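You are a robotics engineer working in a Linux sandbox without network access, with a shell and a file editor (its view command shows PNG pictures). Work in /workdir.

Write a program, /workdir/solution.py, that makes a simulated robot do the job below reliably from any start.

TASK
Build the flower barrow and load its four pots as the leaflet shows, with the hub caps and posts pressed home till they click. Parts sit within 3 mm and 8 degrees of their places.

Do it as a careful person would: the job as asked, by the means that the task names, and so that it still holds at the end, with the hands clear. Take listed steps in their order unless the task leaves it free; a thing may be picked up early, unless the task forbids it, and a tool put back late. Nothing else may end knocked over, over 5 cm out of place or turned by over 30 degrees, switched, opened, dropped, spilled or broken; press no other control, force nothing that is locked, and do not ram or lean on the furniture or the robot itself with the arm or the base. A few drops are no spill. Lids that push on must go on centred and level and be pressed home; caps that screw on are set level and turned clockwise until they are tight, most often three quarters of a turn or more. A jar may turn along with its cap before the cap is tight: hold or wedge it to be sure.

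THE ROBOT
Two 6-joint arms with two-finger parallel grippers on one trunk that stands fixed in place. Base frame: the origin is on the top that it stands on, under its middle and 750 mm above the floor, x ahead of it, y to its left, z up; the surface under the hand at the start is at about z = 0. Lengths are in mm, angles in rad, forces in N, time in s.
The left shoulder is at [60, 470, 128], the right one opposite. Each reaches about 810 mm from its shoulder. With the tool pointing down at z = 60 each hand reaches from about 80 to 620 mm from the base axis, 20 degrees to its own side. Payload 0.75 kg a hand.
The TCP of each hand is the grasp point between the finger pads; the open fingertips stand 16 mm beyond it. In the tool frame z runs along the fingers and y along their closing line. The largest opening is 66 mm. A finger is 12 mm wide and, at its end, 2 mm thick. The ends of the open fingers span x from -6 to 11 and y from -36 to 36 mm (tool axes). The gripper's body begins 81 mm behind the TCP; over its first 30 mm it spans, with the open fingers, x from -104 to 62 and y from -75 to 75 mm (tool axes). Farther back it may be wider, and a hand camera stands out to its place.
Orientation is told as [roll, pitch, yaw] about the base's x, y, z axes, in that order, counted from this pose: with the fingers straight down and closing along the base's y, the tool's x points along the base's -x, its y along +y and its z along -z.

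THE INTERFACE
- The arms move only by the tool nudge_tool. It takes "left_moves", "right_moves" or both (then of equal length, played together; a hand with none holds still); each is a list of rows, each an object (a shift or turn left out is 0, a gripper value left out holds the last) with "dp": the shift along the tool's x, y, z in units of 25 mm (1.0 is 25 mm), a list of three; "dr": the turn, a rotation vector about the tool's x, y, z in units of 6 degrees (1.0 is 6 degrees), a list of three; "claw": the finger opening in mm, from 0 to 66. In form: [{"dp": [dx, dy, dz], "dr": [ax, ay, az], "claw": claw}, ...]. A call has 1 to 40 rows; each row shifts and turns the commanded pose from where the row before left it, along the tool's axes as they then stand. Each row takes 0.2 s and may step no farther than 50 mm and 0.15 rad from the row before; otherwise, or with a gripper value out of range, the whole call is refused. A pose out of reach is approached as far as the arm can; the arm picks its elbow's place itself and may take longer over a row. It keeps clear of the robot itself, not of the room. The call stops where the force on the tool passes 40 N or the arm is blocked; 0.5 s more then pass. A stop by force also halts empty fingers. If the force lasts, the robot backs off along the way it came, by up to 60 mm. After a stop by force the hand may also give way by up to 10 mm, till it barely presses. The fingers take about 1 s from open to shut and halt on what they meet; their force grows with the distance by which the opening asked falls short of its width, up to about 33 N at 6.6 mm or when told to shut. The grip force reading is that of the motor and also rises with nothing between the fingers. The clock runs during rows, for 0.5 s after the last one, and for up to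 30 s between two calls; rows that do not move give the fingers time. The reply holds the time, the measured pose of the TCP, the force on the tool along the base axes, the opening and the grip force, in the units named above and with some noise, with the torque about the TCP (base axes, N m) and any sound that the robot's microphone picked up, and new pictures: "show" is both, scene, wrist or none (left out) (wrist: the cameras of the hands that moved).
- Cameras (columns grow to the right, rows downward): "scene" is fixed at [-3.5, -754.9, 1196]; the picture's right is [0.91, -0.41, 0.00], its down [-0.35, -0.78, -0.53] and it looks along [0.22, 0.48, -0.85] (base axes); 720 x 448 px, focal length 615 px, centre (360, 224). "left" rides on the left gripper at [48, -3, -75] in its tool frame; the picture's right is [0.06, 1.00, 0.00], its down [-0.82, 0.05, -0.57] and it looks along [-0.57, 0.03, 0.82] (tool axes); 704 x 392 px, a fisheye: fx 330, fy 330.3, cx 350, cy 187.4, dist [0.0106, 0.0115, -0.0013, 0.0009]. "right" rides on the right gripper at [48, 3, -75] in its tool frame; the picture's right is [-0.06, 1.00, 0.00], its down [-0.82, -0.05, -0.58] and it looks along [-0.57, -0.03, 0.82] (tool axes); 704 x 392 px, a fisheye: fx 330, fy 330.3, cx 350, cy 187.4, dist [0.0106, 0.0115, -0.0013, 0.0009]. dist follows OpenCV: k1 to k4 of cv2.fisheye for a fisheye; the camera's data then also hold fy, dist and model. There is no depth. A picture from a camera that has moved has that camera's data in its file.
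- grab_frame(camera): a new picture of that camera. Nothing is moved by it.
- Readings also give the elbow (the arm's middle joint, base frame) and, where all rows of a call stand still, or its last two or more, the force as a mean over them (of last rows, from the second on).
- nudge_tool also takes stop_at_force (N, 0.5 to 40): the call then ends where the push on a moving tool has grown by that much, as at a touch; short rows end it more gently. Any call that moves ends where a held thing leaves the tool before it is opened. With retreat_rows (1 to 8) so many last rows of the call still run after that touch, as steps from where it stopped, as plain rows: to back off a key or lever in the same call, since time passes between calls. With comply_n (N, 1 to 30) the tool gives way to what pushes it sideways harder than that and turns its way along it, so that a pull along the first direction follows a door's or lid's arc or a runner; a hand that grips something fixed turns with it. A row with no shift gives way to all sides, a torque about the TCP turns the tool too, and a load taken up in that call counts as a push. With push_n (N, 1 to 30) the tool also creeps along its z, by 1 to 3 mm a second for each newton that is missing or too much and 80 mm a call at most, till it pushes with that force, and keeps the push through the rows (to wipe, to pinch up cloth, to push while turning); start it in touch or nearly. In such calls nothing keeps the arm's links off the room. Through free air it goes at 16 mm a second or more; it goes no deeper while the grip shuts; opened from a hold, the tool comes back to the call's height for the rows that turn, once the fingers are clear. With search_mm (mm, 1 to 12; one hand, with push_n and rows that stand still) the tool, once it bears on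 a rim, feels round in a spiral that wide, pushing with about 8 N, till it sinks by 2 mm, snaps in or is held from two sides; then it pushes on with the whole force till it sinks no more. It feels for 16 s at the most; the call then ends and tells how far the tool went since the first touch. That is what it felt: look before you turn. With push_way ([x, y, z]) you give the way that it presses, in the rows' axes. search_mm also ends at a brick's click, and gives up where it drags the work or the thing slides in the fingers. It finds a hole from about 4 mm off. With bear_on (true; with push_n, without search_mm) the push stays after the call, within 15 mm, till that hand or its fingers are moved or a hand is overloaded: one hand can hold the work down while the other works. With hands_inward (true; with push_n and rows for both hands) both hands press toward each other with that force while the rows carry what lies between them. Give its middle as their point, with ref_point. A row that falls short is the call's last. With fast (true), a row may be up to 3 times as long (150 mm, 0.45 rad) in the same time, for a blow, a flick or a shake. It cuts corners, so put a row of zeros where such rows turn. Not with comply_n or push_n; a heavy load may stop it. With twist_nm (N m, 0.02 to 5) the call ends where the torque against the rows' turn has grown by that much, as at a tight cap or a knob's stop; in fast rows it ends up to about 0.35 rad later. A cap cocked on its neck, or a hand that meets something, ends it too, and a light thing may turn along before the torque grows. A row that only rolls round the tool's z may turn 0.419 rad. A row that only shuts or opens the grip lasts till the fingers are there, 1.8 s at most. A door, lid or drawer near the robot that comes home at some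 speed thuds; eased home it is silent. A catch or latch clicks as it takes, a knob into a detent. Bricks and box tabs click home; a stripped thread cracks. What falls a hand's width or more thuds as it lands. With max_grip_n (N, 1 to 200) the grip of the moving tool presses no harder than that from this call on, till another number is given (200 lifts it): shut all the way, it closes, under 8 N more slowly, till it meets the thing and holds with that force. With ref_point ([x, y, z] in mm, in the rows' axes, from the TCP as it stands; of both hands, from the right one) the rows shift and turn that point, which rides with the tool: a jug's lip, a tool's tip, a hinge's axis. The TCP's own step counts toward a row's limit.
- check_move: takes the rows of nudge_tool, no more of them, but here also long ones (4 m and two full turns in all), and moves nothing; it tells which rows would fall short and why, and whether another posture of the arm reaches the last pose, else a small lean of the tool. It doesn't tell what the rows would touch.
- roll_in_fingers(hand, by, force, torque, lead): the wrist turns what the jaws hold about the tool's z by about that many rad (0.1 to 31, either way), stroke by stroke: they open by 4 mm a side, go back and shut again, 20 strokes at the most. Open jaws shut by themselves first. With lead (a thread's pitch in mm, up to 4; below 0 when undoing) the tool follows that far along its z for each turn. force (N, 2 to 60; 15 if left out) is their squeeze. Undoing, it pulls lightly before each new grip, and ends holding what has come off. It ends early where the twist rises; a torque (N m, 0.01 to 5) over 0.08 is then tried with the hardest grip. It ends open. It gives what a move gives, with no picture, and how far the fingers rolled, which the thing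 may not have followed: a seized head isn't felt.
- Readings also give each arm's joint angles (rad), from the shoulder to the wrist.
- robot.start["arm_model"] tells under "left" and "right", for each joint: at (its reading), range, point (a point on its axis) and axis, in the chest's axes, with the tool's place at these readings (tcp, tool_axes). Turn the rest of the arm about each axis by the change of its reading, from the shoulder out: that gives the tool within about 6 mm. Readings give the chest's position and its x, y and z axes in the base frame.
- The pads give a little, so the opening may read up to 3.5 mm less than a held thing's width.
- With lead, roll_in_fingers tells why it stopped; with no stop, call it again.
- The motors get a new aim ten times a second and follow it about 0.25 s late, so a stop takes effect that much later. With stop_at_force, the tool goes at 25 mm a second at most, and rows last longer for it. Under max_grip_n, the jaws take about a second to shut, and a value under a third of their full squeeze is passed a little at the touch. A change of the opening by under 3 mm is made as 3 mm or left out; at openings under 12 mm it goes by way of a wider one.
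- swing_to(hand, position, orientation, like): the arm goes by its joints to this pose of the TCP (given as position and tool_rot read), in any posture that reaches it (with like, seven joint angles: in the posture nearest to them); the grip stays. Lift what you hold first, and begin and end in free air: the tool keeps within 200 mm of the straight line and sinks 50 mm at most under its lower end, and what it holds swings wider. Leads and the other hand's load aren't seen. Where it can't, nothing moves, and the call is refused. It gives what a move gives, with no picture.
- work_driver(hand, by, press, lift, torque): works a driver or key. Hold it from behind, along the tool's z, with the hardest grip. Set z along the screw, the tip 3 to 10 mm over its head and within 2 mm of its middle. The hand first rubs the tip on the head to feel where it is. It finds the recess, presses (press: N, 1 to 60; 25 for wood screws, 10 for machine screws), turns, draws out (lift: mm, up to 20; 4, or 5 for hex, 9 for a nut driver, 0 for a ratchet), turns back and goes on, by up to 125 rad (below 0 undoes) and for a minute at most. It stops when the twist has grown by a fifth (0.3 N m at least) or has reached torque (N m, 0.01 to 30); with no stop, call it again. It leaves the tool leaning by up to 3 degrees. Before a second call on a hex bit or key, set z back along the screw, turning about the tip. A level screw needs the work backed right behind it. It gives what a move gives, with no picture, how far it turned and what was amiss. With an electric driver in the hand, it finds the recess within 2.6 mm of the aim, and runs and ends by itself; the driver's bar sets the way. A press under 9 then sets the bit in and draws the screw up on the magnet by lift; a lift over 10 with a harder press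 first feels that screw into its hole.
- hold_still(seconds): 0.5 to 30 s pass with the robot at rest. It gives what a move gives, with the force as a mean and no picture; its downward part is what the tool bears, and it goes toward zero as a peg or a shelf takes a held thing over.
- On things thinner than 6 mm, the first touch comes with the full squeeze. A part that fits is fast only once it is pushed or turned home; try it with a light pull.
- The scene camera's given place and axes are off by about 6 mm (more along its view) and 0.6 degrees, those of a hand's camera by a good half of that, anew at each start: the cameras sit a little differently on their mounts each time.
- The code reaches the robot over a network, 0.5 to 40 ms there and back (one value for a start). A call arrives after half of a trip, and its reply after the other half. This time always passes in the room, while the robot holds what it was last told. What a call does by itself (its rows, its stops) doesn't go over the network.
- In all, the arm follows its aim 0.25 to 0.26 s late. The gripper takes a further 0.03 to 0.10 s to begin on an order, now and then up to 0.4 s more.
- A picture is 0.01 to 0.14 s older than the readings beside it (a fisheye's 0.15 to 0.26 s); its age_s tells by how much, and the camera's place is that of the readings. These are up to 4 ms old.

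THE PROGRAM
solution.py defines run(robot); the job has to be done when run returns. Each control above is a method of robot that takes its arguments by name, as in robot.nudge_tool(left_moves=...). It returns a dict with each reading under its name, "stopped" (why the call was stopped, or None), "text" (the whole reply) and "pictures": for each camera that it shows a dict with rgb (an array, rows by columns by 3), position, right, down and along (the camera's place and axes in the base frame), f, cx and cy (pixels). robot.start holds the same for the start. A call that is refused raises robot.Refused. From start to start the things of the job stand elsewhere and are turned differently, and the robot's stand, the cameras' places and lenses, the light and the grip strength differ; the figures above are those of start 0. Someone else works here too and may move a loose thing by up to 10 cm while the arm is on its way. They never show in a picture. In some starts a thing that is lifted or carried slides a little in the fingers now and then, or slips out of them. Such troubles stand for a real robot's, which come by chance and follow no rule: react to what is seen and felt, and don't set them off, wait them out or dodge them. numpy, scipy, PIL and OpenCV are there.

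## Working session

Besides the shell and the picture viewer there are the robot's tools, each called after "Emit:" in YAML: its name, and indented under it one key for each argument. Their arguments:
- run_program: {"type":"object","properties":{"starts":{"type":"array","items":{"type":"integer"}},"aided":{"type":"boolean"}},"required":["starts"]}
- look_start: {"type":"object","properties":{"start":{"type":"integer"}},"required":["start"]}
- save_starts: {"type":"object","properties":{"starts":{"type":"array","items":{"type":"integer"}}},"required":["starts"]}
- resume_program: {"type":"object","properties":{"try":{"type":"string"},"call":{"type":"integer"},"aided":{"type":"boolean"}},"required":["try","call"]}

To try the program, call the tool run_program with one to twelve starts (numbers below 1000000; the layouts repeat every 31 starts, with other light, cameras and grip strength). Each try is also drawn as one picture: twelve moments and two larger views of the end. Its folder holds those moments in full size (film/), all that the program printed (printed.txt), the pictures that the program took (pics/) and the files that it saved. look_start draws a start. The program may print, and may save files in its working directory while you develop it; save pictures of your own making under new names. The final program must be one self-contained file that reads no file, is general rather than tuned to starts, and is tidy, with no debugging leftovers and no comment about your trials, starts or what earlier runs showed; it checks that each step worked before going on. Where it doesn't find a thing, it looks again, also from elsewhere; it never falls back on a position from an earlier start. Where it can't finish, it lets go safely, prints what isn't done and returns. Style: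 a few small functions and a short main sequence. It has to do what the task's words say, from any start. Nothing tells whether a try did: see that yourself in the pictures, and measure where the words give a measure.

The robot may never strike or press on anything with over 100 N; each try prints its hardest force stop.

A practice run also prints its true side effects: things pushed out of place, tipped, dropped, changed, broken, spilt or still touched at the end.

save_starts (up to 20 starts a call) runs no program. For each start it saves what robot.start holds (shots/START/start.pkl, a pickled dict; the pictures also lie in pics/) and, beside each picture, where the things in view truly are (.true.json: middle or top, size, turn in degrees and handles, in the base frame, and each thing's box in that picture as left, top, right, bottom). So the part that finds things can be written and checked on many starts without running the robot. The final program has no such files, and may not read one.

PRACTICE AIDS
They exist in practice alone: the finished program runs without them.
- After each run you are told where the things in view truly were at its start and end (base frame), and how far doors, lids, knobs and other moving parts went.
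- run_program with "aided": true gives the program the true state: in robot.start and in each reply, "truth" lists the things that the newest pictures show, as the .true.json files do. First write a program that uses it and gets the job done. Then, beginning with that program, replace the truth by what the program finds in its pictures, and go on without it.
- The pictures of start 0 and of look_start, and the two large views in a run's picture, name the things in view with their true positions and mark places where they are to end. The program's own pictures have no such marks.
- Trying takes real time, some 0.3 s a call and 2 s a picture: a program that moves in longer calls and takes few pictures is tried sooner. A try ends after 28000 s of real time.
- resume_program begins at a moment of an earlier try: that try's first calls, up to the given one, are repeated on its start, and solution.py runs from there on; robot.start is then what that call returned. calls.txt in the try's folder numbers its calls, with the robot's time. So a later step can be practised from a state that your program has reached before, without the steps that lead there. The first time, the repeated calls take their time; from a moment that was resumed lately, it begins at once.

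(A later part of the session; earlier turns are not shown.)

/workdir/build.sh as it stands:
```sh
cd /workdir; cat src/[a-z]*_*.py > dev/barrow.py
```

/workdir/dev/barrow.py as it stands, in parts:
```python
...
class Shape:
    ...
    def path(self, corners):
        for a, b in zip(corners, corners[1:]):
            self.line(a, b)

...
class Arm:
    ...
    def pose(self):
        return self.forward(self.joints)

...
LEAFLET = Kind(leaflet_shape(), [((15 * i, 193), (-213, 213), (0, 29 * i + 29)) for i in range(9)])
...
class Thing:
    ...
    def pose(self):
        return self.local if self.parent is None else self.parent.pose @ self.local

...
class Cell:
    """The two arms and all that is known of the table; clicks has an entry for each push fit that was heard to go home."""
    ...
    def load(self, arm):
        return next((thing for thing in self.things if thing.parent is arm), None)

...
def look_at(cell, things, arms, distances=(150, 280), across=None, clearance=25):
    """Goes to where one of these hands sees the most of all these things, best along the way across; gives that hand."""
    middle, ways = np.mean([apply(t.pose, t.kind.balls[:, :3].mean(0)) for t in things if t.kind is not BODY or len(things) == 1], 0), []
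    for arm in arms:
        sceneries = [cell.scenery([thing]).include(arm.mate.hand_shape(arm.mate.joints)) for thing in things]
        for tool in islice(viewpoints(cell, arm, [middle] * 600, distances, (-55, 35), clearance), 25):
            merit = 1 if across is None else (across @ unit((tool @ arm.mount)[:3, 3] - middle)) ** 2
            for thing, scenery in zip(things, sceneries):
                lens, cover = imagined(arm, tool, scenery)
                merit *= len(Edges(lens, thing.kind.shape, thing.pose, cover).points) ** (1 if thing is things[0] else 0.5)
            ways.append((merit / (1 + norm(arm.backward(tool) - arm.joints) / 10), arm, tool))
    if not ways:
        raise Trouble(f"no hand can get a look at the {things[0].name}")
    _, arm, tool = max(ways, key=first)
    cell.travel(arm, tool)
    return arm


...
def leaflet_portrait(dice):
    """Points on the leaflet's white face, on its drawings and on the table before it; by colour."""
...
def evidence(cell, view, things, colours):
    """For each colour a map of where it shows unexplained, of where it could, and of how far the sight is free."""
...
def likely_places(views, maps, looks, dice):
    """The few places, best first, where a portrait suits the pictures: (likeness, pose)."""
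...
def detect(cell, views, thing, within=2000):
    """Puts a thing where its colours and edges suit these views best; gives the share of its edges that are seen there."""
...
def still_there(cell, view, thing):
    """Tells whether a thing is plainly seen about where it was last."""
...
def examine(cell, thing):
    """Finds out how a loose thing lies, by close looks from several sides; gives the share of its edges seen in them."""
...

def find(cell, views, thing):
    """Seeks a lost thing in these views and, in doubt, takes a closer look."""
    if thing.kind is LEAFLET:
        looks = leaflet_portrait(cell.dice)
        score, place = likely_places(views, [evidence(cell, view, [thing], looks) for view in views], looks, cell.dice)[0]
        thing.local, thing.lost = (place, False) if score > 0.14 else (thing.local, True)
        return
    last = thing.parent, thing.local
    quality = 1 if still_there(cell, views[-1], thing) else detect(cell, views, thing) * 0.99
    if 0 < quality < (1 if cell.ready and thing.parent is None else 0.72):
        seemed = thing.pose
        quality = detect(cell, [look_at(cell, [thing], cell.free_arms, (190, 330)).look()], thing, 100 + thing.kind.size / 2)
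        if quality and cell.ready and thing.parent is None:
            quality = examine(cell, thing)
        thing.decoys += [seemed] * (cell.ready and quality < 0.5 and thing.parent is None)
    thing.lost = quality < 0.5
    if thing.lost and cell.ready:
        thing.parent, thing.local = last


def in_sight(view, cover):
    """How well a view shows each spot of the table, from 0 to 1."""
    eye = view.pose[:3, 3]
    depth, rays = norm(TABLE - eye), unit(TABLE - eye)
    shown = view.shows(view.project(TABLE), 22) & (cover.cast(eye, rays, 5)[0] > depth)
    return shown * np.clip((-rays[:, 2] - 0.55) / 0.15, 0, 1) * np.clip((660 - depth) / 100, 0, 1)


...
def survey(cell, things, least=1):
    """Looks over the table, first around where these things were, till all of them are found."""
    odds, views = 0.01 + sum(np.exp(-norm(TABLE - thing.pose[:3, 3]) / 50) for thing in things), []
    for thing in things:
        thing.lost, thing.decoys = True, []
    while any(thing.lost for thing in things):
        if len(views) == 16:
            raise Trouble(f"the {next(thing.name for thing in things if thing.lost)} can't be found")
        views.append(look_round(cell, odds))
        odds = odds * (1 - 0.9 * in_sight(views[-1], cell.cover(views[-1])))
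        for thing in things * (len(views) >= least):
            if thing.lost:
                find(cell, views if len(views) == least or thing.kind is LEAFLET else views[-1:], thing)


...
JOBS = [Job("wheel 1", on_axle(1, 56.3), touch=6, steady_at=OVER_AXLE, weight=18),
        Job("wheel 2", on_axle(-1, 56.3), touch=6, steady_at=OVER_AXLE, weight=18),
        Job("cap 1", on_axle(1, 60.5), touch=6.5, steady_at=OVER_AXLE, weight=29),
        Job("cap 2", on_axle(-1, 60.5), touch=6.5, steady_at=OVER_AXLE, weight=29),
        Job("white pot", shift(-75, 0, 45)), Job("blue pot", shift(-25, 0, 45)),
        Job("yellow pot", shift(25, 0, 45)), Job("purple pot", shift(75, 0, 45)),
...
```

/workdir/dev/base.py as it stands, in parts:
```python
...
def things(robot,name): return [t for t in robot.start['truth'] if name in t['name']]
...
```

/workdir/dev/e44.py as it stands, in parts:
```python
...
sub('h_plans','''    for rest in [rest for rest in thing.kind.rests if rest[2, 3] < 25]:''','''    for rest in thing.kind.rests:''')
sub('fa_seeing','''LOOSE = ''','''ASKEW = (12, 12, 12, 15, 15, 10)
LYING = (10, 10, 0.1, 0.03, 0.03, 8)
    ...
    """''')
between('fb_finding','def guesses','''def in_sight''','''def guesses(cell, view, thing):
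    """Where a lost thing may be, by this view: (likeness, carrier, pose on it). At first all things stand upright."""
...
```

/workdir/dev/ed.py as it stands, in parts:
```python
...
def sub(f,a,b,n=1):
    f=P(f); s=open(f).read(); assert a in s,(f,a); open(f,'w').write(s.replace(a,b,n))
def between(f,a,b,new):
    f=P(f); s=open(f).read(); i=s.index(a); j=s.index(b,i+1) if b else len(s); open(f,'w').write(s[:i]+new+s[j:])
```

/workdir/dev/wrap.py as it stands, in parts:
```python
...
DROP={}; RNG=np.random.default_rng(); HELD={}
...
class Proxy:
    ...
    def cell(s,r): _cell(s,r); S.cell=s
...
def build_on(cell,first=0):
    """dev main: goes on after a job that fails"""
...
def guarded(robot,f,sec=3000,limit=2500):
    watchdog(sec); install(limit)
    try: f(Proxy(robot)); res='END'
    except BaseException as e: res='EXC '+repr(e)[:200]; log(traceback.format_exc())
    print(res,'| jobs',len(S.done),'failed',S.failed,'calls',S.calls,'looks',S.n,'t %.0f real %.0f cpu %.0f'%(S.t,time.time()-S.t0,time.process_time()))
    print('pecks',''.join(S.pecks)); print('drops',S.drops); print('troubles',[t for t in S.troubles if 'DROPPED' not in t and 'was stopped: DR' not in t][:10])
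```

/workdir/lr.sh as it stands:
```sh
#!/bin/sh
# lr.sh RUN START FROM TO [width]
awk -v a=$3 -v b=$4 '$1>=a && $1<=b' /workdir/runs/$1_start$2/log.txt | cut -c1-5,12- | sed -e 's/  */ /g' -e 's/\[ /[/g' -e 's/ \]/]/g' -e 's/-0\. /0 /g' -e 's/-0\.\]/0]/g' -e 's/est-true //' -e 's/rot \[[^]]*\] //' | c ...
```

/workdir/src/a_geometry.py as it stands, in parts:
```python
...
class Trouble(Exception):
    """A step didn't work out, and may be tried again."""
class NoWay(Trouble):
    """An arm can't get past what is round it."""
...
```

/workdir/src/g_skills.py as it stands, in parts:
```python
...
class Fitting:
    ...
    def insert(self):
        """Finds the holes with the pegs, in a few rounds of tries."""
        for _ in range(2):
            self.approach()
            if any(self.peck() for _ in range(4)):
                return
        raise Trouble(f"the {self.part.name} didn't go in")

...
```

```bash
cd /workdir; cat dev/wrap.py | cut -c1-220
```

```text
"""dev harness: tracing, overlays, truth comparison, state dumps"""
import os; os.environ['OMP_NUM_THREADS']='1'; os.environ['OPENBLAS_NUM_THREADS']='1'
import sys,time,pickle,traceback,json,numpy as np,cv2
import barrow as B
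from base import watchdog
np.set_printoptions(precision=1,suppress=True,linewidth=200)
class S: calls=0; t=0; depth=0; truth=[]; n=0; cell=None; f=None; t0=time.time(); view=None; last={}; quiet=0; troubles=[]; failed=[]; done=[]; pecks=[]; drops=[]
def log(*a):
    if S.f is None: S.f=open('log.txt','a'); os.makedirs('o',exist_ok=True)
    print('%4d %6.1f '%(S.calls,S.t)+'  '*S.depth+' '.join(str(x) for x in a),file=S.f,flush=True)
DROP={}; RNG=np.random.default_rng(); HELD={}
def maybe_drop(f,n,k):
    """dev only: lets go of a carried part in mid-move, as a slip would"""
    if n!='nudge_tool' or not DROP or not S.cell or 'push_n' in k: return None
    for arm in S.cell.arms:
        rows=k.get(arm.name+'_moves'); load=S.cell.load(arm)
        if not rows or not load or not DROP.get(load.name): continue
        long=[i for i,r in enumerate(rows) if 'dp' in r and B.norm(np.array(r['dp']))>0.4]
        left=HELD.setdefault(load.name,int(RNG.integers(1,26)))
        if len(long)<3: continue
        if left>=len(long): HELD[load.name]-=len(long); continue
        i=long[left]; rows=[dict(r) for r in rows[:i+3]]; rows[i]['claw']=min(66.,arm.width+9); DROP[load.name]-=1; del HELD[load.name]
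        a=f(**{arm.name+'_moves':rows}); o=f(**{arm.name+'_moves':[{},{},{'claw':0.},{},{}]}); S.calls+=1
        o['stopped']='stopped: DROPPED the %s at %s'%(load.name,np.array(a[arm.name+'_position'])); S.drops.append(load.name); return o
class Proxy:
    def __init__(s,r): s.r=r; s.start=r.start; s.Refused=r.Refused
    def __getattr__(s,n):
        if n.startswith('__') or n=='r': raise AttributeError(n)
        f=getattr(s.r,n)
        def call(**k):
            if S.calls>S.limit: raise KeyboardInterrupt('call limit')
            o=maybe_drop(f,n,k) or f(**k); S.calls+=1; S.t=o.get('t',S.t); S.last=o
            if o.get('pictures'): S.truth=o.get('truth') or []
            extra=[l for l in o['text'].split('\n') if not l.startswith(('left_','right_','t:','chest','left joints','right joints'))]
            if o.get('stopped') or any(w in o['text'].lower() for w in ('click','sound','thud','short','heard')): log('!!',o.get('stopped'),'|'.join(extra)[:400])
            return o
        return call
    def __getstate__(s): return {}
CENTRE={id(B.BODY):((21,0,27),'barrow body'),id(B.BLOCK):((0,0,10),'drilled block'),id(B.WHEEL):((0,0,0),'pink wheel'),id(B.CAP):((0,0,8),'hub cap'),id(B.LEAFLET):((96,0,132),'leaflet'),
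 id(B.RAIL):((0,0,8.2),'picket rail'),id(B.POST):((0,0,54),'awning post'),id(B.AWNING):((0,0,11.5),'striped awning'),id(B.SIGN):((0,0,7.5),'shop sign')}
for n,k in B.POTS.items(): CENTRE[id(k)]=((0,0,25),n.replace(' ',' flower '))
def true_of(t):
    if id(t.kind) not in CENTRE: return None
    c,n=CENTRE[id(t.kind)]; p=B.apply(t.pose,c); c=[x for x in S.truth if n in x['name']]
    if not c: return None
    x=min(c,key=lambda x:B.norm(np.array(x['centre'])-p)); return p,x
def cmp(t):
    r=true_of(t)
    if r is None: return ''
    p,x=r; m=180 if t.kind is not B.BODY else 360
    return ' [est-true %s yaw %.1f tilt %.1f/%s]'%(p-x['centre'],(np.degrees(B.heading(t.pose))-x['yaw']-90*(t.kind is B.LEAFLET)+m/2)%m-m/2,np.degrees(np.arccos(np.clip(t.pose[2,2],-1,1))),x.get('tilt'))
def six(P): v=B.untwist(P); return np.r_[v[:3],np.degrees(v[3:])]
def nm(a):
    if isinstance(a,(B.Thing,B.Arm,B.Job)): return a.name
    if isinstance(a,np.ndarray) and a.shape==(4,4): return str(a[:3,3])
    if isinstance(a,(int,float,str)): return str(a)[:12]
    if isinstance(a,list) and a and isinstance(a[0],B.Thing): return ','.join(t.name for t in a)
    return ''
def trace(name,after=None,owner=B):
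    if not hasattr(owner,name): return
    f=getattr(owner,name)
    def g(*a,**k):
        log(name,*[x for x in map(nm,a) if x]); S.depth+=1
        try:
            r=f(*a,**k)
            if after: after(r,*a)
            return r
        except B.Trouble as e:
            if not hasattr(e,'logged'): e.logged=1; log('TROUBLE',e); S.troubles.append('%d:%s'%(S.calls,str(e)[4:50]))
            raise
        finally: S.depth-=1
    setattr(owner,name,g)
def draw(view,shape,pose,cover,col):
    if not hasattr(view,'img'): return
    try: e=B.Edges(view,shape,pose,cover)
    except Exception: return
    for p in e.pixels(pose): cv2.circle(view.img,(int((p[0]*2+.5)*8),int((p[1]*2+.5)*8)),8,col,-1,cv2.LINE_AA,3)
    cv2.imwrite('o/%03d.jpg'%view.n,view.img,[cv2.IMWRITE_JPEG_QUALITY,85])
def dumpcell():
    c=S.cell; pn=lambda p:getattr(p,'name',None)
    return dict(things=[(t.name,t.local,pn(t.parent)) for t in c.things],more=[(t.lost,[(pn(p),l) for p,l in t.homes]) for t in c.things],
        arms=[{k:v for k,v in a.__dict__.items() if k not in('robot','view','mate')} for a in c.arms],extra={k:v for k,v in c.__dict__.items() if k not in('things','arms','left','right','robot','done','handled')})
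def kind_of(n): return B.POTS[n] if n in B.POTS else B.UNSEEN if n=='unknown' else getattr(B,[w for w in n.split() if isinstance(getattr(B,w.upper(),0),B.Kind)][0].upper())
def loadcell(c,d):
    c.things=[B.Thing(n,kind_of(n),L) for n,L,p in d['things']]
    P=lambda p:c.left if p=='left' else c.right if p=='right' else c[p] if p else None
    for t,(n,L,p) in zip(c.things,d['things']): t.parent=P(p)
    for t,(lost,homes) in zip(c.things,d.get('more',[])): t.lost=lost; t.homes=[(P(p),l) for p,l in homes]
    for a,x in zip(c.arms,d['arms']): a.__dict__.update(x)
    c.__dict__.update(d.get('extra',{}))
    for a in c.arms: a.clicks=c.clicks
def force(arm): return np.array(S.last.get(arm.name+'_force',(0,0,0)))
def install(limit=2500):
    S.limit=limit
    _V=B.View.__init__
    def V(s,picture,*a): _V(s,picture,*a); s.picture=picture
    B.View.__init__=V
    _look=B.Arm.look
    def look(s,*a,**k):
        v=_look(s,*a,**k); S.n+=1; v.n=S.n; S.view=v; v.truth=S.truth
        v.img=cv2.resize(v.picture['rgb'][...,::-1],None,fx=2,fy=2,interpolation=cv2.INTER_CUBIC)
        log('LOOK #%d'%v.n,s.name); cv2.imwrite('o/%03d.jpg'%v.n,v.img,[cv2.IMWRITE_JPEG_QUALITY,85])
        pic=dict(v.picture); pic['rgb']=cv2.imencode('.png',pic['rgb'])[1]
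        pickle.dump(dict(pic=pic,pose=v.pose,arm=s.name,cell=dumpcell(),truth=S.truth,call=S.calls),open('o/%03d.pkl'%v.n,'wb')); return v
    B.Arm.look=look
    _follow=B.Arm.follow
    def follow(s,path,*a,**k):
        try: return _follow(s,path,*a,**k)
        finally:
            g=getattr(s,'goal',None); G=g[0] if g else s.forward(path[-1]); log('move',s.name[0],len(path),'to',B.apply(G,B.PINCH),'err',B.apply(s.pose,B.PINCH)-B.apply(G,B.PINCH),'rot',six(B.inverse(G)@s.pose)[3:],'F',f
    B.Arm.follow=follow
    _claw=B.Arm.set_claw
    def claw(s,w,**k): _claw(s,w,**k); log('claw',s.name[0],w,'->',s.width,'F',force(s))
    B.Arm.set_claw=claw
    def sighted(f):
        def g(cell,view,thing,*a,**k):
            before=thing.pose; r=f(cell,view,thing,*a,**k)
            if S.quiet: return r
            P=S.fit.pose
            log(f.__name__,thing.name,'q %.2f n %d'%(S.fit.quality,S.fit.count),'moved',six(B.inverse(before)@P),cmp(B.Thing('',thing.kind,P)))
            draw(view,cell.figure(thing),P,cell.cover(view,cell.riders(thing)),(0,255,255) if thing.parent in cell.arms else (0,0,255)); return r
        return g
    for n in ('search','sight_load'): setattr(B,n,sighted(getattr(B,n)))
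    _sr=B.sight_rail
    def sr(cell,view,t):
        before=t.pose; r=_sr(cell,view,t); log('sight_rail',r,'moved',six(B.inverse(before)@t.pose),cmp(t)); draw(view,t.kind.shape,t.pose,cell.cover(view,[t]),(0,255,255)); return r
    B.sight_rail=sr
    _bf=B.best_fit
    def bf(*a,**k): S.fit=_bf(*a,**k); return S.fit
    B.best_fit=bf
    _detect=B.detect
    _bo=B.borne_out
    def bo(cell,views,t,pose):
        S.quiet=1
        try: r=_bo(cell,views,t,pose)
        finally: S.quiet=0
        S.hyp.append('%d/%.2f/t%d'%(r[0],r[1],np.degrees(np.arccos(np.clip(r[2][2,2],-1,1))))); S.views=views; return r
    B.borne_out=bo; S.hyp=[]
    def examined(q,cell,t):
        log('-> examined q %.2f'%q,t.pose[:3,3],cmp(t),*sorted(S.hyp[:-1],key=lambda h:-int(h.split('/')[0]))[:4],'last',S.hyp[-1]); S.hyp=[]
        for v in S.views: draw(v,t.kind.shape,t.pose,cell.cover(v,cell.riders(t)),(255,0,0))
    trace('examine',examined)
    def detect(cell,views,t,*a):
        S.quiet=1
        try: q=_detect(cell,views,t,*a)
        finally: S.quiet=0
        keep=S.truth; S.truth=[x for v in views for x in v.truth]
        log('detect',t.name,'q %.2f %s on %s'%(q,t.pose[:3,3],nm(t.parent)),cmp(t)); S.truth=keep; return q
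    B.detect=detect
    def offs(s):
        if S.fitting and S.fitting.part.parent is s: log('   offsets',*S.fitting.offsets(),'mateF',force(s.mate))
    _press=B.Arm.press
    def press(s,steps,*a):
        s.goal=steps[-1]
        try: _press(s,steps,*a)
        finally: s.goal=None
        offs(s)
    B.Arm.press=press; S.fitting=None
    _push=B.Arm.push
    def push(s,way,f,*a,**k):
        p=s.pose
        try: _push(s,way,f,*a,**k)
        finally: log('PUSH',s.name[0],f,'moved',B.apply(s.pose,B.PINCH)-B.apply(p,B.PINCH),'rot',six(B.inverse(p)@s.pose)[3:],'F',force(s)); offs(s)
    B.Arm.push=push
    _relax=B.Arm.relax
    def relax(s):
        p=s.pose; _relax(s); log('relax',s.name[0],'moved',B.apply(s.pose,B.PINCH)-B.apply(p,B.PINCH),'F',force(s),'REFUSED' if s.aim is s.told else '')
    B.Arm.relax=relax
    def after(n):
        def g(r,s,*a):
            S.fitting=s; log('->',n,r,'offsets',*s.offsets())
            if n=='peck': S.pecks.append(s.part.name[0].upper() if r else s.part.name[0])
        return g
    for n in ('peck','push_home','look','witness','approach','home','back_out','watch'): trace(n,after(n),B.Fitting)
    for n in TRACED: trace(n)
    trace('find',lambda r,cell,views,t:log('->','LOST' if t.lost else 'found',t.pose[:3,3],cmp(t)))
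    trace('calibrate_mount',lambda r,arm:log('mount',six(B.inverse(B.Arm(arm.robot,arm.name,[]).mount)@arm.mount)))
    trace('solve_offsets',lambda r,cell,*a:log('misfit %.1f'%r,cell.left.offsets*1000,cell.right.offsets*1000,cmp(cell['body'])))
    trace('do_job',lambda r,cell,j:S.done.append(j.name)); _job=B.do_job
    def job(cell,j,*a):
        pickle.dump(dict(cell=dumpcell(),call=S.calls),open('state_%d.pkl'%S.calls,'wb'))
        log('=== JOB',j.name,'real %.0fs cpu %.0fs'%(time.time()-S.t0,time.process_time())); return _job(cell,j,*a)
    B.do_job=job
    _cell=B.Cell.__init__
    def cell(s,r): _cell(s,r); S.cell=s
    B.Cell.__init__=cell
TRACED='press_posts calibrate_joints take_hold withdraw make_room make_way carry set_down touch press_till_click survey recover hand_over look_at shed'.split()
FORCE_PRESS=False
def build_on(cell,first=0):
    """dev main: goes on after a job that fails"""
    if not first:
        B.get_ready(cell); B.persist(cell,lambda:B.make_room(cell,B.JOBS)); B.match_caps(cell)
    for job in B.JOBS[first:]:
        try: B.persist(cell,lambda:B.do_job(cell,job))
        except Exception as e:
            S.failed.append(job.name); log('GIVE UP',job.name)
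            if not isinstance(e,B.Trouble): log(traceback.format_exc()); print('BUG',repr(e)[:150])
            if len(S.failed)>2: return
            B.draw_back(cell); B.empty_hands(cell); B.recover(cell)
        cell.done.append(job)
        if job.name=='sign' and FORCE_PRESS and not S.failed and len(cell.clicks)>=4 and int(S.t)%4==0: log('FORCED'); cell.clicks.clear(); B.press_posts(cell); cell.clicks[:]=['x']*4
        B.persist(cell,lambda:B.press_posts(cell))
        if len(cell.clicks)!=B.Fitting(cell,job).clicks: print('CLICKS',job.name,len(cell.clicks))
        cell.clicks[:]=['x']*B.Fitting(cell,job).clicks
        for a in cell.arms: a.shunned.clear()
def guarded(robot,f,sec=3000,limit=2500):
    watchdog(sec); install(limit)
    try: f(Proxy(robot)); res='END'
    except BaseException as e: res='EXC '+repr(e)[:200]; log(traceback.format_exc())
    print(res,'| jobs',len(S.done),'failed',S.failed,'calls',S.calls,'looks',S.n,'t %.0f real %.0f cpu %.0f'%(S.t,time.time()-S.t0,time.process_time()))
    print('pecks',''.join(S.pecks)); print('drops',S.drops); print('troubles',[t for t in S.troubles if 'DROPPED' not in t and 'was stopped: DR' not in t][:10])
```

```bash
cd /workdir; cat src/h_plans.py
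```

```text
# ---------------------------------------------------------------- planning

class Job:
    """A part and its seat on a base, the force to feel for that with, and where and how hard to hold the deck down."""

    def __init__(self, name, seat, base="body", touch=7, steady_at=(), weight=14):
        self.name, self.seat, self.base, self.touch, self.steady_at, self.weight = name, seat, base, touch, steady_at, weight
        self.on_body = seat if base == "body" else AWNING_SEAT @ seat


def on_axle(side, out):
    return shift(-55, side * out, 30) @ spin("x", -90 * side)


AWNING_SEAT = shift(z=148.1)
OVER_AXLE = ((-50, 0, 54), (-50, 22, 54), (-50, -22, 54), (0, 0, 54))
HANDLE_END = ((108, 0, 54), (104, 26, 54), (104, -26, 54))
RIDGE = ((-60, 0, 171), (88, 0, 171))
JOBS = [Job("wheel 1", on_axle(1, 56.3), touch=6, steady_at=OVER_AXLE, weight=18),
        Job("wheel 2", on_axle(-1, 56.3), touch=6, steady_at=OVER_AXLE, weight=18),
        Job("cap 1", on_axle(1, 60.5), touch=6.5, steady_at=OVER_AXLE, weight=29),
        Job("cap 2", on_axle(-1, 60.5), touch=6.5, steady_at=OVER_AXLE, weight=29),
        Job("white pot", shift(-75, 0, 45)), Job("blue pot", shift(-25, 0, 45)),
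        Job("yellow pot", shift(25, 0, 45)), Job("purple pot", shift(75, 0, 45)),
        Job("rail 1", shift(0, -32, 54)), Job("rail 2", shift(0, 32, 54)),
        Job("post 1", shift(-108, 0, 54), steady_at=HANDLE_END), Job("post 2", shift(108, 0, 54)),
        Job("awning", AWNING_SEAT, touch=3.5), Job("sign", shift(z=23), base="awning", touch=4)]
PUSH_FITS = 4
MIDDLE = shift(230)
NO_BALLS = np.zeros((0, 4))


class Way:
    """A way to handle a part: the arm and its hold, the part's spins where it is taken and put, and the other hand's hold."""

    def __init__(self, arm, hold, width, drawback):
        self.arm, self.hold, self.width, self.drawback = arm, hold, width, drawback
        self.taken = self.put = np.eye(4)
        self.steadying = self.filled = None

    def rate_take(self, room, kind, pose):
        poses = [(take_poses(pose @ s @ self.hold), s) for s in kind.spins]
        score, self.taken = max(((ease(self.arm, room, tools, self.width + kind.play), s) for tools, s in poses), key=first)
        return score

    def puts(self, room, kind, place):
        """Yields (ease, spin) for each way round that the part can be put in its place."""
        for s in kind.spins:
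            score = ease(self.arm, room, put_poses(kind, place, s @ self.hold), self.width + 7)
            if score >= 0:
                yield score, s

    def take(self, cell, part, lodged=False):
        """Takes the part, unless it is lodged out of where it is, and gives it the axes that it will have in its place."""
        part.local = part.local @ self.taken @ inverse(self.put)
        cell.park(self.arm.mate)
        if part.parent is not self.arm:
            take_hold(cell, self.arm, part, self.put @ self.hold, self.width)
            if not lodged:
                lift(self.arm)


def all_ways(cell, kind):
    return [Way(arm, *way) for arm, way in product(cell.arms, kind.grips)]


def takes(cell, part, without=()):
    """(ease, way) for each way to have a part in a hand."""
    if part.parent in cell.arms:
        return [(30, Way(part.parent, inverse(part.local), part.parent.width, 0))]
    room = Room(cell.standing([part, *without]))
    ways = [(way.rate_take(room, part.kind, part.pose), way) for way in all_ways(cell, part.kind) if not cell.load(way.arm)]
    return [way for way in ways if way[0] >= 0]


def clearance(one, other):
    """The gap between the larger balls of two arms."""
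    one, other = one[one[:, 3] > 4], other[other[:, 3] > 4]
    return (cdist(one[:, :3], other[:, :3]) - one[:, 3:] - other[:, 3]).min() - 6


class Site:
    """The body at a pose among other things."""

    def __init__(self, pose, things):
        self.pose, self.around, self.room = pose, Room(things), Room(things + [Thing("body", BODY, pose)])
        self.steadyings = cache(self.find_steadyings)

    def find_steadyings(self, arm, spots):
        """The ways, best first, to press on the barrow at one of these spots: (ease, hold, balls that the arm fills)."""
        ways = []
        for (rank, spot), tilt, s in product(enumerate(spots), (0, 20, -20, 38, -38), ROUND[::3]):
            hold = shift(*spot) @ s @ grip((0, 0, 4.5 + abs(tilt) / 20), tilt)
            poses = [self.pose @ hold, backed_off(self.pose @ hold, 1.5)]
            score = ease(arm, self.around, poses, 0) * (1 - rank / 12 - abs(tilt) / 200)
            if score > 0:
                ways.append((score, hold, arm.filled(poses, 0)))
        return sorted(ways, key=first, reverse=True) if spots else [(99, None, None)]

    def rate_fitting(self, job, kind, way, enough=99):
        """How well a part can be fitted this way, with the other hand's help; notes the best spin and help in the way."""
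        best, place = -1.0, self.pose @ job.on_body
        for score, s in way.puts(self.room, kind, place):
            if score > best:
                tools = put_poses(kind, place, s @ way.hold)
                filled = way.arm.filled(tools, way.width + 7)
                filled = np.vstack([filled, move_balls(backed_off(tools[0], 3) @ inverse(tools[0]), filled[-len(filled) // 3:])])
            for its_score, hold, balls in self.steadyings(way.arm.mate, job.steady_at):
                joint_score = min(score, its_score)
                if joint_score <= best:
                    break
                joint_score = joint_score if hold is None else min(joint_score, 2 * clearance(filled, balls))
                if joint_score > max(0, best):
                    best, way.put, way.steadying, way.filled = joint_score, s, hold, filled
            if best > enough:
                break
        return best


def site_of(cell, job):
    """The body where it stands. The fingers fit between the pots, so these don't count for a rail."""
    part, body = cell[job.name], cell["body"]
    pots = [cell[name] for name in POTS if part.kind is RAIL and cell[name].parent is body]
    return Site(body.pose, [thing for thing in cell.standing([part] + pots) if thing is not body])


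def plan_job(cell, job, lodged):
    """The best way to take a part and fit it, or None."""
    part, site, ways = cell[job.name], site_of(cell, job), []
    for take, way in [(30, way) for way in all_ways(cell, part.kind)] if lodged else takes(cell, part):
        put = site.rate_fitting(job, part.kind, way)
        way.taken = way.put if lodged else way.taken
        if put >= 0:
            ways.append((min(take, put) + put / 4 - way.drawback, way))
    return max(ways, key=first, default=(0, None))[1]


def rate_site(site, jobs, takers):
    """How well the jobs can be done at a site, and the balls that the hands then fill."""
    scores, filled = [], []
    for job in jobs:
        kind, ways = takers[job.name]
        best = (-1.0, None)
        for way in ways:
            share = 1 - way.drawback / 80
            if best[0] < 22 * share:
                best = max(best, (site.rate_fitting(job, kind, way, 24) * share, way.filled), key=first)
        if best[0] < 4:
            return -99, None
        scores.append(best[0])
        filled.append(best[1])
    return min(scores) + np.mean(scores) / 2, np.vstack(filled)


def takers_of(cell, job, due):
    """The part's kind, and the ways to hold it in its turn; unless it is due, also those that need it moved first."""
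    part, gone = cell[job.name], [cell["body"]] + [cell[j.name] for j in JOBS[:JOBS.index(job)]]
    direct = [way for score, way in takes(cell, part, gone) if score > 3]
    moved = [Way(way.arm, way.hold, way.width, way.drawback + 30) for way in all_ways(cell, part.kind)]
    return part.kind, sorted(direct + moved * (part.parent is None and not due or not direct), key=lambda way: way.drawback)


def in_the_way(things, spot):
    barrow = Room([Thing("barrow", BARROW, spot)])
    return [t for t in things if t.parent is None and barrow.gap_to(t, t.pose) < (45 if t.kind is AWNING else 20)]


def make_room(cell, jobs):
    """Stands the body where these jobs can be done, after clearing that spot."""
    body = cell["body"]
    things, takers, rated = cell.standing([body]), {job.name: takers_of(cell, job, job is jobs[0]) for job in jobs}, []
    spots = [shift(x, y) @ spin("z", a) for x, y, a in product(range(170, 320, 20), range(-110, 71, 20), range(0, 360, 15))]
    spots.sort(key=lambda spot: norm((spot - MIDDLE)[:2, 3] * [1, 1.3]) + 90 * abs(spot[1, 0]))
    for spot in [level(body.pose)] + spots:
        blocking = in_the_way(things, spot)
        if all(t.kind.grips for t in blocking):
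            score, filled = rate_site(Site(spot, [t for t in things if t not in blocking]), jobs, takers)
            if score > 0:
                drawback = 4 * len(blocking) + apart(spot, MIDDLE) / 15 + 2 * (apart(spot, level(body.pose)) > 0.01)
                rated.append((score - drawback, spot, blocking, filled))
        if len(rated) == 16:
            break
    if not rated:
        raise Trouble("there is no room to work on the barrow")
    _, spot, blocking, filled = max(rated, key=first)
    for thing in sorted(blocking, key=lambda t: t.kind is AWNING):
        move(cell, thing, lambda: free_spots(cell, thing, spot, filled))
    if body.parent or apart(spot, level(body.pose)) > 0.01:
        move(cell, body, lambda: [spot])


def free_spots(cell, thing, barrow_at, filled=NO_BALLS, near=(280, -260)):
    """Yields poses, best first, in which a loose thing can lie clear of everything."""
    room = Room(cell.standing([thing]) + [Thing("barrow", BARROW, barrow_at)], filled)
    for rest in thing.kind.rests:
        turns = range(0, 180, 30) if thing.kind.pegs.size != 3 else [0] if rest[2, 2] == 1 else range(0, 360, 45)
        spots = [shift(x, y) @ spin("z", a) @ rest for x, y, a in product(range(120, 500, 25), range(-440, 300, 25), turns)]
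        spots = sorted(((room.gap_to(thing, spot), spot) for spot in spots), key=lambda way: apart(way[1], shift(*near)) / 12 - min(60, way[0]))
        yield from [spot for gap, spot in spots if gap > 25][:300]


def carry(cell, thing, spots):
    """Picks a thing up and stands it on the first of these spots that can be reached; tells whether there was one."""
    room, ways = Room(cell.standing([thing])), takes(cell, thing)
    for spot in spots if ways else ():
        puts = [(min(take, put) - way.drawback, way, s) for take, way in ways for put, s in way.puts(room, thing.kind, spot) if put > 3]
        if puts:
            _, way, way.put = max(puts, key=first)
            way.take(cell, thing)
            set_down(cell, way.arm, thing, spot)
            return True
    return False


def empty_hands(cell, but=None):
    """Puts down whatever else the hands hold."""
    for arm in cell.arms:
        load = cell.load(arm)
        if load not in (None, but) and not carry(cell, load, free_spots(cell, load, cell["body"].pose)):
            shed(cell, arm)


def move(cell, thing, spots):
    """Carries a thing to one of the spots that a function gives, after emptying the hands if need be."""
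    if not carry(cell, thing, spots()):
        empty_hands(cell, thing)
        if not carry(cell, thing, spots()):
            raise Trouble(f"the {thing.name} can't be moved")


def meeting_poses(giver, given, taken):
    """The poses of a part, in the air between the arms, at which hands with these two holds can meet."""
    down, across = unit(given[:3, 2] + taken[:3, 2]), unit(given[:3, 2] - taken[:3, 2]) * giver.side
    axes = np.eye(4)
    axes[:3, :3] = [np.cross(across, -down), across, -down]
    spots = product(((220, 0), (240, -150)), (170, 270, 335), (0, 25, -25)) if abs(given[:3, 2] @ taken[:3, 2]) < 0.6 else ()
    return [shift(*spot, z) @ spin("z", a) @ axes for spot, z, a in spots]


def hand_over(cell, part, wanted):
    """Passes a part to the other hand, which takes it in one of the wanted ways; tells whether that could be done."""
    room, kind, meetings = Room(cell.standing([part])), part.kind, []
    for (take, give), way, s in product(takes(cell, part), wanted, kind.spins[::len(kind.spins) // 12 + 1]):
        given, taken = give.taken @ give.hold, s @ way.hold
        if way.arm is give.arm.mate and norm(apply(given, PINCH) - apply(taken, PINCH)) > 30:
            for pose in meeting_poses(give.arm, given, taken):
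                giving, taking = [pose @ given, backed_off(pose @ given, 1.3)], take_poses(pose @ taken)
                score = min(take, ease(give.arm, room, giving, OPEN), ease(way.arm, room, taking, OPEN))
                if score > 0 and room.gap(move_balls(pose, kind.balls)) > 25:
                    score = min(score, 12 + 2 * clearance(give.arm.filled(giving, give.width), way.arm.filled(taking, way.width)))
                    meetings.append((score - way.drawback / 2 - pose[2, 3] / 100, score, give, way, taken, pose))
    _, score, give, way, taken, pose = max(meetings, key=first, default=[0] * 6)
    if score > 0:
        give.put = give.taken
        give.take(cell, part)
        cell.travel(give.arm, pose @ inverse(part.local))
        sight_load(cell, give.arm.look(), part)
        take_hold(cell, way.arm, part, taken, way.width)
        withdraw(give.arm, give.width + 16)
    return score > 0


def make_way(cell, job):
    """Lays the part elsewhere, passes it to the other hand or moves the barrow, so that a job becomes possible."""
    part, site, body = cell[job.name], site_of(cell, job), cell["body"]
    wanted = [way for way in all_ways(cell, part.kind) if site.rate_fitting(job, part.kind, way, 15) > 2]
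    if not wanted:
        return make_room(cell, JOBS[JOBS.index(job):])
    room, near = Room(cell.standing([part])), (200, np.mean([way.arm.shoulder[1] for way in wanted]) / 3)
    spots = free_spots(cell, part, body.pose, near=near) if part.kind not in (RAIL, SIGN) else ()
    handy = (spot for spot in spots if any(way.rate_take(room, part.kind, spot) > 10 for way in wanted))
    if carry(cell, part, handy) or hand_over(cell, part, wanted):
        return None
    if part.parent in cell.arms:
        return empty_hands(cell)
    if part.parent or not carry(cell, part, free_spots(cell, part, body.pose)):
        return make_room(cell, JOBS[JOBS.index(job):])
```

```bash
cd /workdir; grep -n "clicks" src/g_skills.py | head; cat > solution.py <<'E'
import sys; sys.path.insert(0,'/workdir/dev')
import wrap, barrow as B
def run(robot):
    r=wrap.RNG.random()
    names=['wheel 1','cap 1'] if r<0.3 else ['post 1','post 2','awning','sign'] if r<0.8 else ['rail 1','rail 2','post 1']
    B.JOBS[:]=[j for j in B.JOBS if j.name in names]
    B.PUSH_FITS=sum(n[:3] in('cap','pos') for n in names)
    for n in names: wrap.DROP[n]=3 if n=='cap 1' else 0 if n=='wheel 1' else 1
    wrap.guarded(robot, lambda r: wrap.build_on(B.Cell(r)), 1900, 1700)
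E
cp solution.py dev/sol_drop2.py; cd dev; (time timeout 500 python dry2.py 1 all 1) 2>&1 | tail -18 | cut -c1-200
```

```text
119:        forces = forces[1:] if len(cell.clicks) < PUSH_FITS else []
129:        self.clicks = sum(cell[j.name].kind.snaps for j in JOBS[:JOBS.index(job) + 1])
150:        return len(self.cell.clicks) >= self.clicks
1 cap@(370,-69,g21):F(takes 0 wanted 1)HO0/0/11s

real	0m41.652s
user	0m41.587s
sys	0m0.056s
```

```bash
cd /workdir; cat dev/looks.py | cut -c1-200; cat dev/t34.py | cut -c1-200 | head -40
```

```text
"""index of the saved looks of a run: (start, n, job index, context stack, arm)"""
import os; os.environ['OMP_NUM_THREADS']='1'; os.environ['OPENBLAS_NUM_THREADS']='1'
import glob,re,pk,barrow as B
def index(run):
    out=[]
    for d in sorted(glob.glob(f'/workdir/runs/{run}_start*')):
        s=d.split('start')[-1]; job=None; stack={}
        for l in open(d+'/log.txt'):
            m=re.match(r' *\d+ +[\d.]+ ( *)(.*)',l)
            if not m: continue
            depth,txt=len(m[1])//2,m[2]
            if txt.startswith('=== JOB'): job=txt[8:].split(' real')[0]
            elif txt.startswith('LOOK'): out.append((s,int(txt.split()[1][1:]),job,[stack.get(k,'') for k in range(depth)]))
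            elif txt: stack[depth]=txt.split()[0]
    return out
def load(run,s,n,job):
    cell,arm,view,d=pk.load(pk.path(run,s,n)); names=[j.name for j in B.JOBS]
    cell.done=B.JOBS[:names.index(job)] if job else []
    return cell,arm,view,d
import looks,barrow as B,numpy as np,sys,collections,pk,cv2,wrap,time
from barrow import *
tiles=[]
for n in (138,139,140,141,142):
    cell,arm,view,d=looks.load('022','23',n,'awning'); p=cell['awning']; cell.ready=True; p.lost=True; t=time.time()
    for g in guesses(cell,view,p): print('   ',round(g[0],2),g[2][:3,3],round(g[2][2,2]))
    q=detect(cell,[view],p); print(n,'q %.2f'%q,p.pose[:3,3],round(p.pose[2,2]),wrap.cmp(p),'%.1fs'%(time.time()-t))
```

```bash
cd /workdir/dev; cat > t36.py <<'E'
import looks,barrow as B,numpy as np,sys,itertools,pk,cv2,wrap,time
from barrow import *
run,s,job,name=sys.argv[1:5]; ns=list(map(int,sys.argv[5:]))
L=[looks.load(run,s,n,job) for n in ns]; cell,arm,view,d=L[0]; cell.ready=True
wrap.S.truth=d['truth']
views=itertools.cycle([l[2] for l in L[1:]+L[:1]])
class Stub:
    def look(s): return next(views)
_la=B.look_at
def la(cell,things,arms,*a):
    cell.travel=lambda *a:None; t=time.time(); _la(cell,things,arms,*a); print('  look_at %.1fs'%(time.time()-t)); return Stub()
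B.look_at=la
_bo=B.borne_out
def bo(c,v,t,p):
    r=_bo(c,v,t,p); print('   hyp',int(r[0]),round(r[1],2),r[2][:3,3],int(np.degrees(np.arccos(np.clip(r[2][2,2],-1,1))))); return r
B.borne_out=bo
p=cell[name]; p.lost=True; p.decoys=[]; t=time.time()
find(cell,[view],p); print(p.lost,p.pose[:3,3],wrap.cmp(p),'%.1fs'%(time.time()-t))
E
python t36.py 022 23 awning awning 141 142 140 2>&1 | tail -30 | cut -c1-200; python t35.py 025 2>&1 | cut -c1-170 | head -40
```

```text
  look_at 0.3s
  look_at 0.2s
  look_at 0.2s
  look_at 0.2s
  look_at 0.2s
   hyp 369 0.86 [ 149.9 -129.    23. ] 179
   hyp -327 0.3 [ 150.5 -129.5    0. ] 0
   hyp 367 0.86 [ 149.9 -129.    23. ] 179
   hyp -337 0.3 [ 150.5 -129.5    0. ] 0
   hyp 374 0.87 [ 149.9 -129.    23. ] 179
   hyp 303 0.79 [ 151.5 -128.2   18.6] 176
Traceback (most recent call last):
  File "/workdir/dev/t36.py", line 18, in <module>
    find(cell,[view],p); print(p.lost,p.pose[:3,3],wrap.cmp(p),'%.1fs'%(time.time()-t))
    ~~~~^^^^^^^^^^^^^^^
  File "/workdir/dev/barrow.py", line 1423, in find
    thing.decoys += [seemed] * (cell.ready and quality < 0.5 and thing.parent is None)
                    ~~~~~~~~~^~~~~~~~~~~~~~~~~~~~~~~~~~~~~~~~~~~~~~~~~~~~~~~~~~~~~~~~~
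TypeError: can't multiply sequence by non-int of type 'numpy.bool'
100 250 cap 2 from [306 380 289] #56(234,-110,30 t90) #56(287,364,9 t135)
100 580 rail 1 from [200  83 184] #136(138,148,23 t91)
100 814 post 1 from [347 295 306] #208(362,348,6 t90)
100 1078 awning from [ 525 -328  190] #286(519,-336,12 t0) #294(212,-52,216 t0) #296(215,-49,173 t0) #298(213,-52,161 t0)
101 61 cap 1 from [ 375 -264   44] #24(341,-244,9 t135)
101 119 wheel 1 from [204 111  98] #36(389,269,37 t90) #36(220,112,29 t90) #39(239,424,254 t90) #40(194,112,51 t90) #41(192,107,29 t89)
101 618 rail 2 from [293  39 134] #150(246,79,16 t0)
102 182 cap 1 from [ 377 -332  118] #45(351,-436,8 t180) #47(343,-369,8 t180) #56(106,165,23 t89) #57(109,165,9 t90) #58(110,163,48 t90)
102 366 blue pot from [187  -1 135] #78(187,-27,79 t0) #82(181,1,123 t0) #83(182,2,84 t1) #84(182,4,70 t1)
102 470 rail 1 from [251  73 164] #100(239,87,20 t101)
102 887 post 2 from [311 -29 175] #254(319,-65,58 t92)
103 167 cap 1 from [406 206 243] #44(445,168,8 t180) #48(114,161,31 t90) #49(115,160,9 t90) #50(247,422,278 t54) #51(179,97,64 t91)
103 369 purple pot from [306   4 105] #83(248,-421,258 t2) #85(307,5,102 t3) #86(307,2,73 t1) #96(306,5,70 t0)
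103 443 rail 2 from [250 129 111] #98(228,225,23 t91)
103 635 post 1 from [240  95 175] #158(245,129,19 t105)
103 855 awning from [261 -37 287] #215(193,5,97 t7)
104 228 cap 2 from [292 336 250] #54(171,514,9 t90) #54(278,-71,30 t90)
105 281 cap 2 from [312  24 162] #60(257,-41,62 t180) #60(306,-62,30 t90) #68(205,42,82 t179) #68(156,62,50 t91) #69(206,43,62 t180)
105 715 awning from [ 388 -178  214] #162(394,-202,12 t0) #167(227,4,212 t0) #169(225,4,176 t0) #171(224,3,163 t2)
106 87 wheel 1 from [191 105 113] #29(383,353,37 t90) #29(242,135,29 t90) #32(247,418,262 t90) #33(179,103,63 t90) #34(179,97,29 t90)
106 267 cap 2 from [ 242 -137  110] #58(180,99,30 t90) #58(258,-279,8 t0) #62(259,-271,49 t1) #63(181,95,30 t90) #63(135,-56,63 t91)
106 591 awning from [ 414 -139  268] #129(416,-180,12 t0) #131(179,20,214 t0) #133(180,21,174 t0) #135(180,21,170 t0)
107 203 cap 1 from [273 406 288] #49(332,369,28 t0)
107 601 yellow pot from [ 299 -144  115] #166(316,-258,19 t72) #169(250,12,121 t1) #170(247,10,81 t1) #171(248,10,70 t1)
107 678 rail 1 from [288  69 159] #181(309,122,3 t91) #187(236,-160,171 t47) #189(240,-29,103 t1) #192(231,-29,72 t1) #193(231,-31,62 t0)
```

```bash
cd /workdir/dev; grep -n "NoWay" ../src/*.py | cut -c1-160; cat > e45.py <<'E'
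from ed import *
between('fb_finding','def find(cell, views, thing):','def in_sight(','''def confirm(cell, thing):
    """Takes closer looks at what seems to be a thing; gives the share of its edges seen in them."""
    try:
        quality = detect(cell, [look_at(cell, [thing], cell.free_arms, (190, 330)).look()], thing, 100 + thing.kind.size / 2)
        return examine(cell, thing) if quality and cell.ready and thing.parent is None else quality
    except NoWay:
        return 0


def find_leaflet(cell, views, leaflet):
    looks = leaflet_portrait(cell.dice)
    score, place = likely_places(views, [evidence(cell, view, [leaflet], looks) for view in views], looks, cell.dice)[0]
    if score > 0.14:
        leaflet.local, leaflet.lost = place, False


def find(cell, views, thing):
    """Seeks a lost thing in these views and, in doubt, takes a closer look."""
    last = thing.parent, thing.local
    thing.lost = not still_there(cell, views[-1], thing)
    if thing.lost:
        quality, seemed = detect(cell, views, thing), thing.pose
        fallen = cell.ready and thing.parent is None
        if quality and (fallen or quality < 0.72):
            quality = confirm(cell, thing)
            if fallen and quality < 0.5:
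                thing.decoys.append(seemed)
        thing.lost = quality < 0.5
    if thing.lost and cell.ready:
        thing.parent, thing.local = last


''')
sub('fb_finding','''            if thing.lost:
                find(cell, views if len(views) == least or thing.kind is LEAFLET else views[-1:], thing)
''','''            if thing.lost and thing.kind is LEAFLET:
                find_leaflet(cell, views, thing)
            elif thing.lost:
                find(cell, views if len(views) == least else views[-1:], thing)
''')
sub('fa_seeing','raise Trouble(f"no hand can get a look at the {things[0].name}")','raise NoWay(f"no hand can get a look at the {things[0].name}")')
E
python e45.py; sh ../build.sh; cat ed.py | head -20; python t36.py 022 23 awning awning 141 142 140 2>&1 | tail -3 | cut -c1-200; ./lr.sh 025 101 61 75 150 | grep -E "LOOK|detect|found|LOST"|head; ./lr.sh 025 100 814 860 150 | grep -E "LOOK|detect|found|LOST"|head -20
```

```text
../src/a_geometry.py:25:class NoWay(Trouble):
../src/e_things.py:254:        raise NoWay(f"the {arm.name} arm finds no clear way")
../src/e_things.py:268:        with suppress(NoWay):
def P(f): return f if f.startswith('/') else '/workdir/'+f if '.' in f else '/workdir/src/'+f+'.py'
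def sub(f,a,b,n=1):
    f=P(f); s=open(f).read(); assert a in s,(f,a); open(f,'w').write(s.replace(a,b,n))
def between(f,a,b,new):
    f=P(f); s=open(f).read(); i=s.index(a); j=s.index(b,i+1) if b else len(s); open(f,'w').write(s[:i]+new+s[j:])
   hyp 374 0.87 [ 149.9 -129.    23. ] 179
   hyp 303 0.79 [ 151.5 -128.2   18.6] 176
False [ 149.9 -129.    23. ]  [est-true [ 5.9  2.  -0.5] yaw -0.1 tilt 180.0/180] 3.1sbash: ./lr.sh: No such file or directory
bash: ./lr.sh: No such file or directory
```

```bash
cd /workdir; ./lr.sh 025 101 61 90 150 | grep -E "LOOK|detect|found|LOST"|head; ./lr.sh 025 100 814 860 150 | grep -E "LOOK|detect|found|LOST"|head -20
```

```text
 70 LOOK #24 right
 70 -> found [273.8 12.6 -0.7] [[2.7 -4.8 -0.7] yaw -0.1 tilt 0.4/0]
 70 detect cap 1 q 0.69 [339.6 -250.6 0.3] on [[-1.4 -6.6 -0.7] yaw -45.0 tilt 0.2/135]
 72 LOOK #25 right
 72 detect cap 1 q 0.58 [342.1 -248.6 -1.] on [[1.1 -4.6 -2.] yaw -55.1 tilt 0.4/135]
 74 LOOK #26 right
 76 LOOK #27 right
 78 LOOK #28 right
 80 LOOK #29 right
 82 LOOK #30 right
 825 LOOK #208 left
 825 -> found [219.1 -20.4 0.3] [[-1.3 1. 0.2] yaw -0.3 tilt 0.2/0]
 825 detect post 1 q 0.45 [266.6 -558. 6.] on [[-52.4 -803.5 -68.2] yaw 5.5 tilt 90.1/0]
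 827 LOOK #209 right
 827 detect post 1 q 0.40 [135.4 -584.4 6.1] on [[-75.7 -831.9 -68.1] yaw 4.4 tilt 90.2/0]
 827 -> LOST [135.4 -584.4 6.1] [[-75.7 -831.9 -68.1] yaw 4.4 tilt 90.2/0]
 829 LOOK #210 left
 829 detect post 1 q 0.75 [253.6 -563.3 8.] on [[-65.1 -814.9 -65.9] yaw 12.0 tilt 89.9/0]
 831 LOOK #211 right
 831 detect post 1 q 0.35 [157.3 -580.7 6.] on [[-161.6 -831.1 -68.] yaw 10.6 tilt 90.0/0]
 831 -> LOST [157.3 -580.7 6.] [[-161.6 -831.1 -68.] yaw 10.6 tilt 90.0/0]
 833 LOOK #212 right
 833 detect post 1 q 0.00 [157.3 -580.7 6.] on [[-161.6 -831.1 -68.] yaw 10.6 tilt 90.0/0]
 833 -> LOST [157.3 -580.7 6.] [[-161.6 -831.1 -68.] yaw 10.6 tilt 90.0/0]
 835 LOOK #213 left
 835 detect post 1 q 0.52 [312.3 354.3 6.1] on [[1.5 -10.9 0.1] yaw 0.4 tilt 90.0/90]
 837 LOOK #214 left
 837 detect post 1 q 0.85 [-58.1 375.9 5.6] on [[-313.8 76.7 -68.2] yaw -74.0 tilt 89.8/0]
 839 LOOK #215 left
 841 LOOK #216 left
```

```bash
cd /workdir/dev; python t36.py 025 101 "wheel 1" "cap 1" 24 25 26 27 28 2>&1 | grep -v look_at| tail -22 | cut -c1-200; python t36.py 025 100 "post 1" "post 1" 208 213 2>&1 | grep -v look_at| tail -12 | cut -c1-200
```

```text
   hyp -13 0.47 [ 341.2 -249.8   16. ] 179
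   hyp -38 0.35 [ 341.9 -248.9   -0. ] 0
   hyp 0 0.5 [ 346.8 -249.7    8.9] 89
   hyp 20 0.59 [ 344.8 -251.    14.6] 133
   hyp -8 0.51 [ 341.3 -249.8   16. ] 179
   hyp -21 0.44 [ 341.9 -248.9   -0. ] 0
   hyp -8 0.54 [ 345.7 -246.6    8.9] 89
   hyp -1 0.51 [ 344.1 -248.2   14.6] 133
   hyp -17 0.45 [ 341.3 -249.8   16. ] 179
   hyp -27 0.39 [ 341.9 -248.9    0. ] 0
   hyp -17 0.43 [ 340.2 -243.     8.9] 90
   hyp -7 0.48 [ 340.7 -245.5   14.6] 133
   hyp -20 0.47 [ 341.3 -249.8   16. ] 179
   hyp -29 0.39 [ 341.2 -249.6   -0. ] 0
   hyp 0 0.49 [ 336.3 -244.3    8.9] 89
   hyp -26 0.39 [ 337.9 -246.4   14.6] 132
   hyp -18 0.47 [ 341.2 -249.8   16. ] 179
   hyp -27 0.39 [ 341.8 -248.7    0. ] 0
   hyp -10 0.45 [ 333.7 -248.2    8.9] 90
   hyp -16 0.45 [ 335.8 -248.3   14.6] 132
   hyp -9 0.5 [ 339.  -251.5   16. ] 179
False [ 337.4 -252.8   14.6]  [est-true [ 0.7 -4.8  0.1] yaw 72.4 tilt 133.0/135] 3.7s
True [322.6 304.9   0. ]  [est-true [-39.4 -43.1  48. ] yaw -17.6 tilt 0.0/90] 0.5s
```

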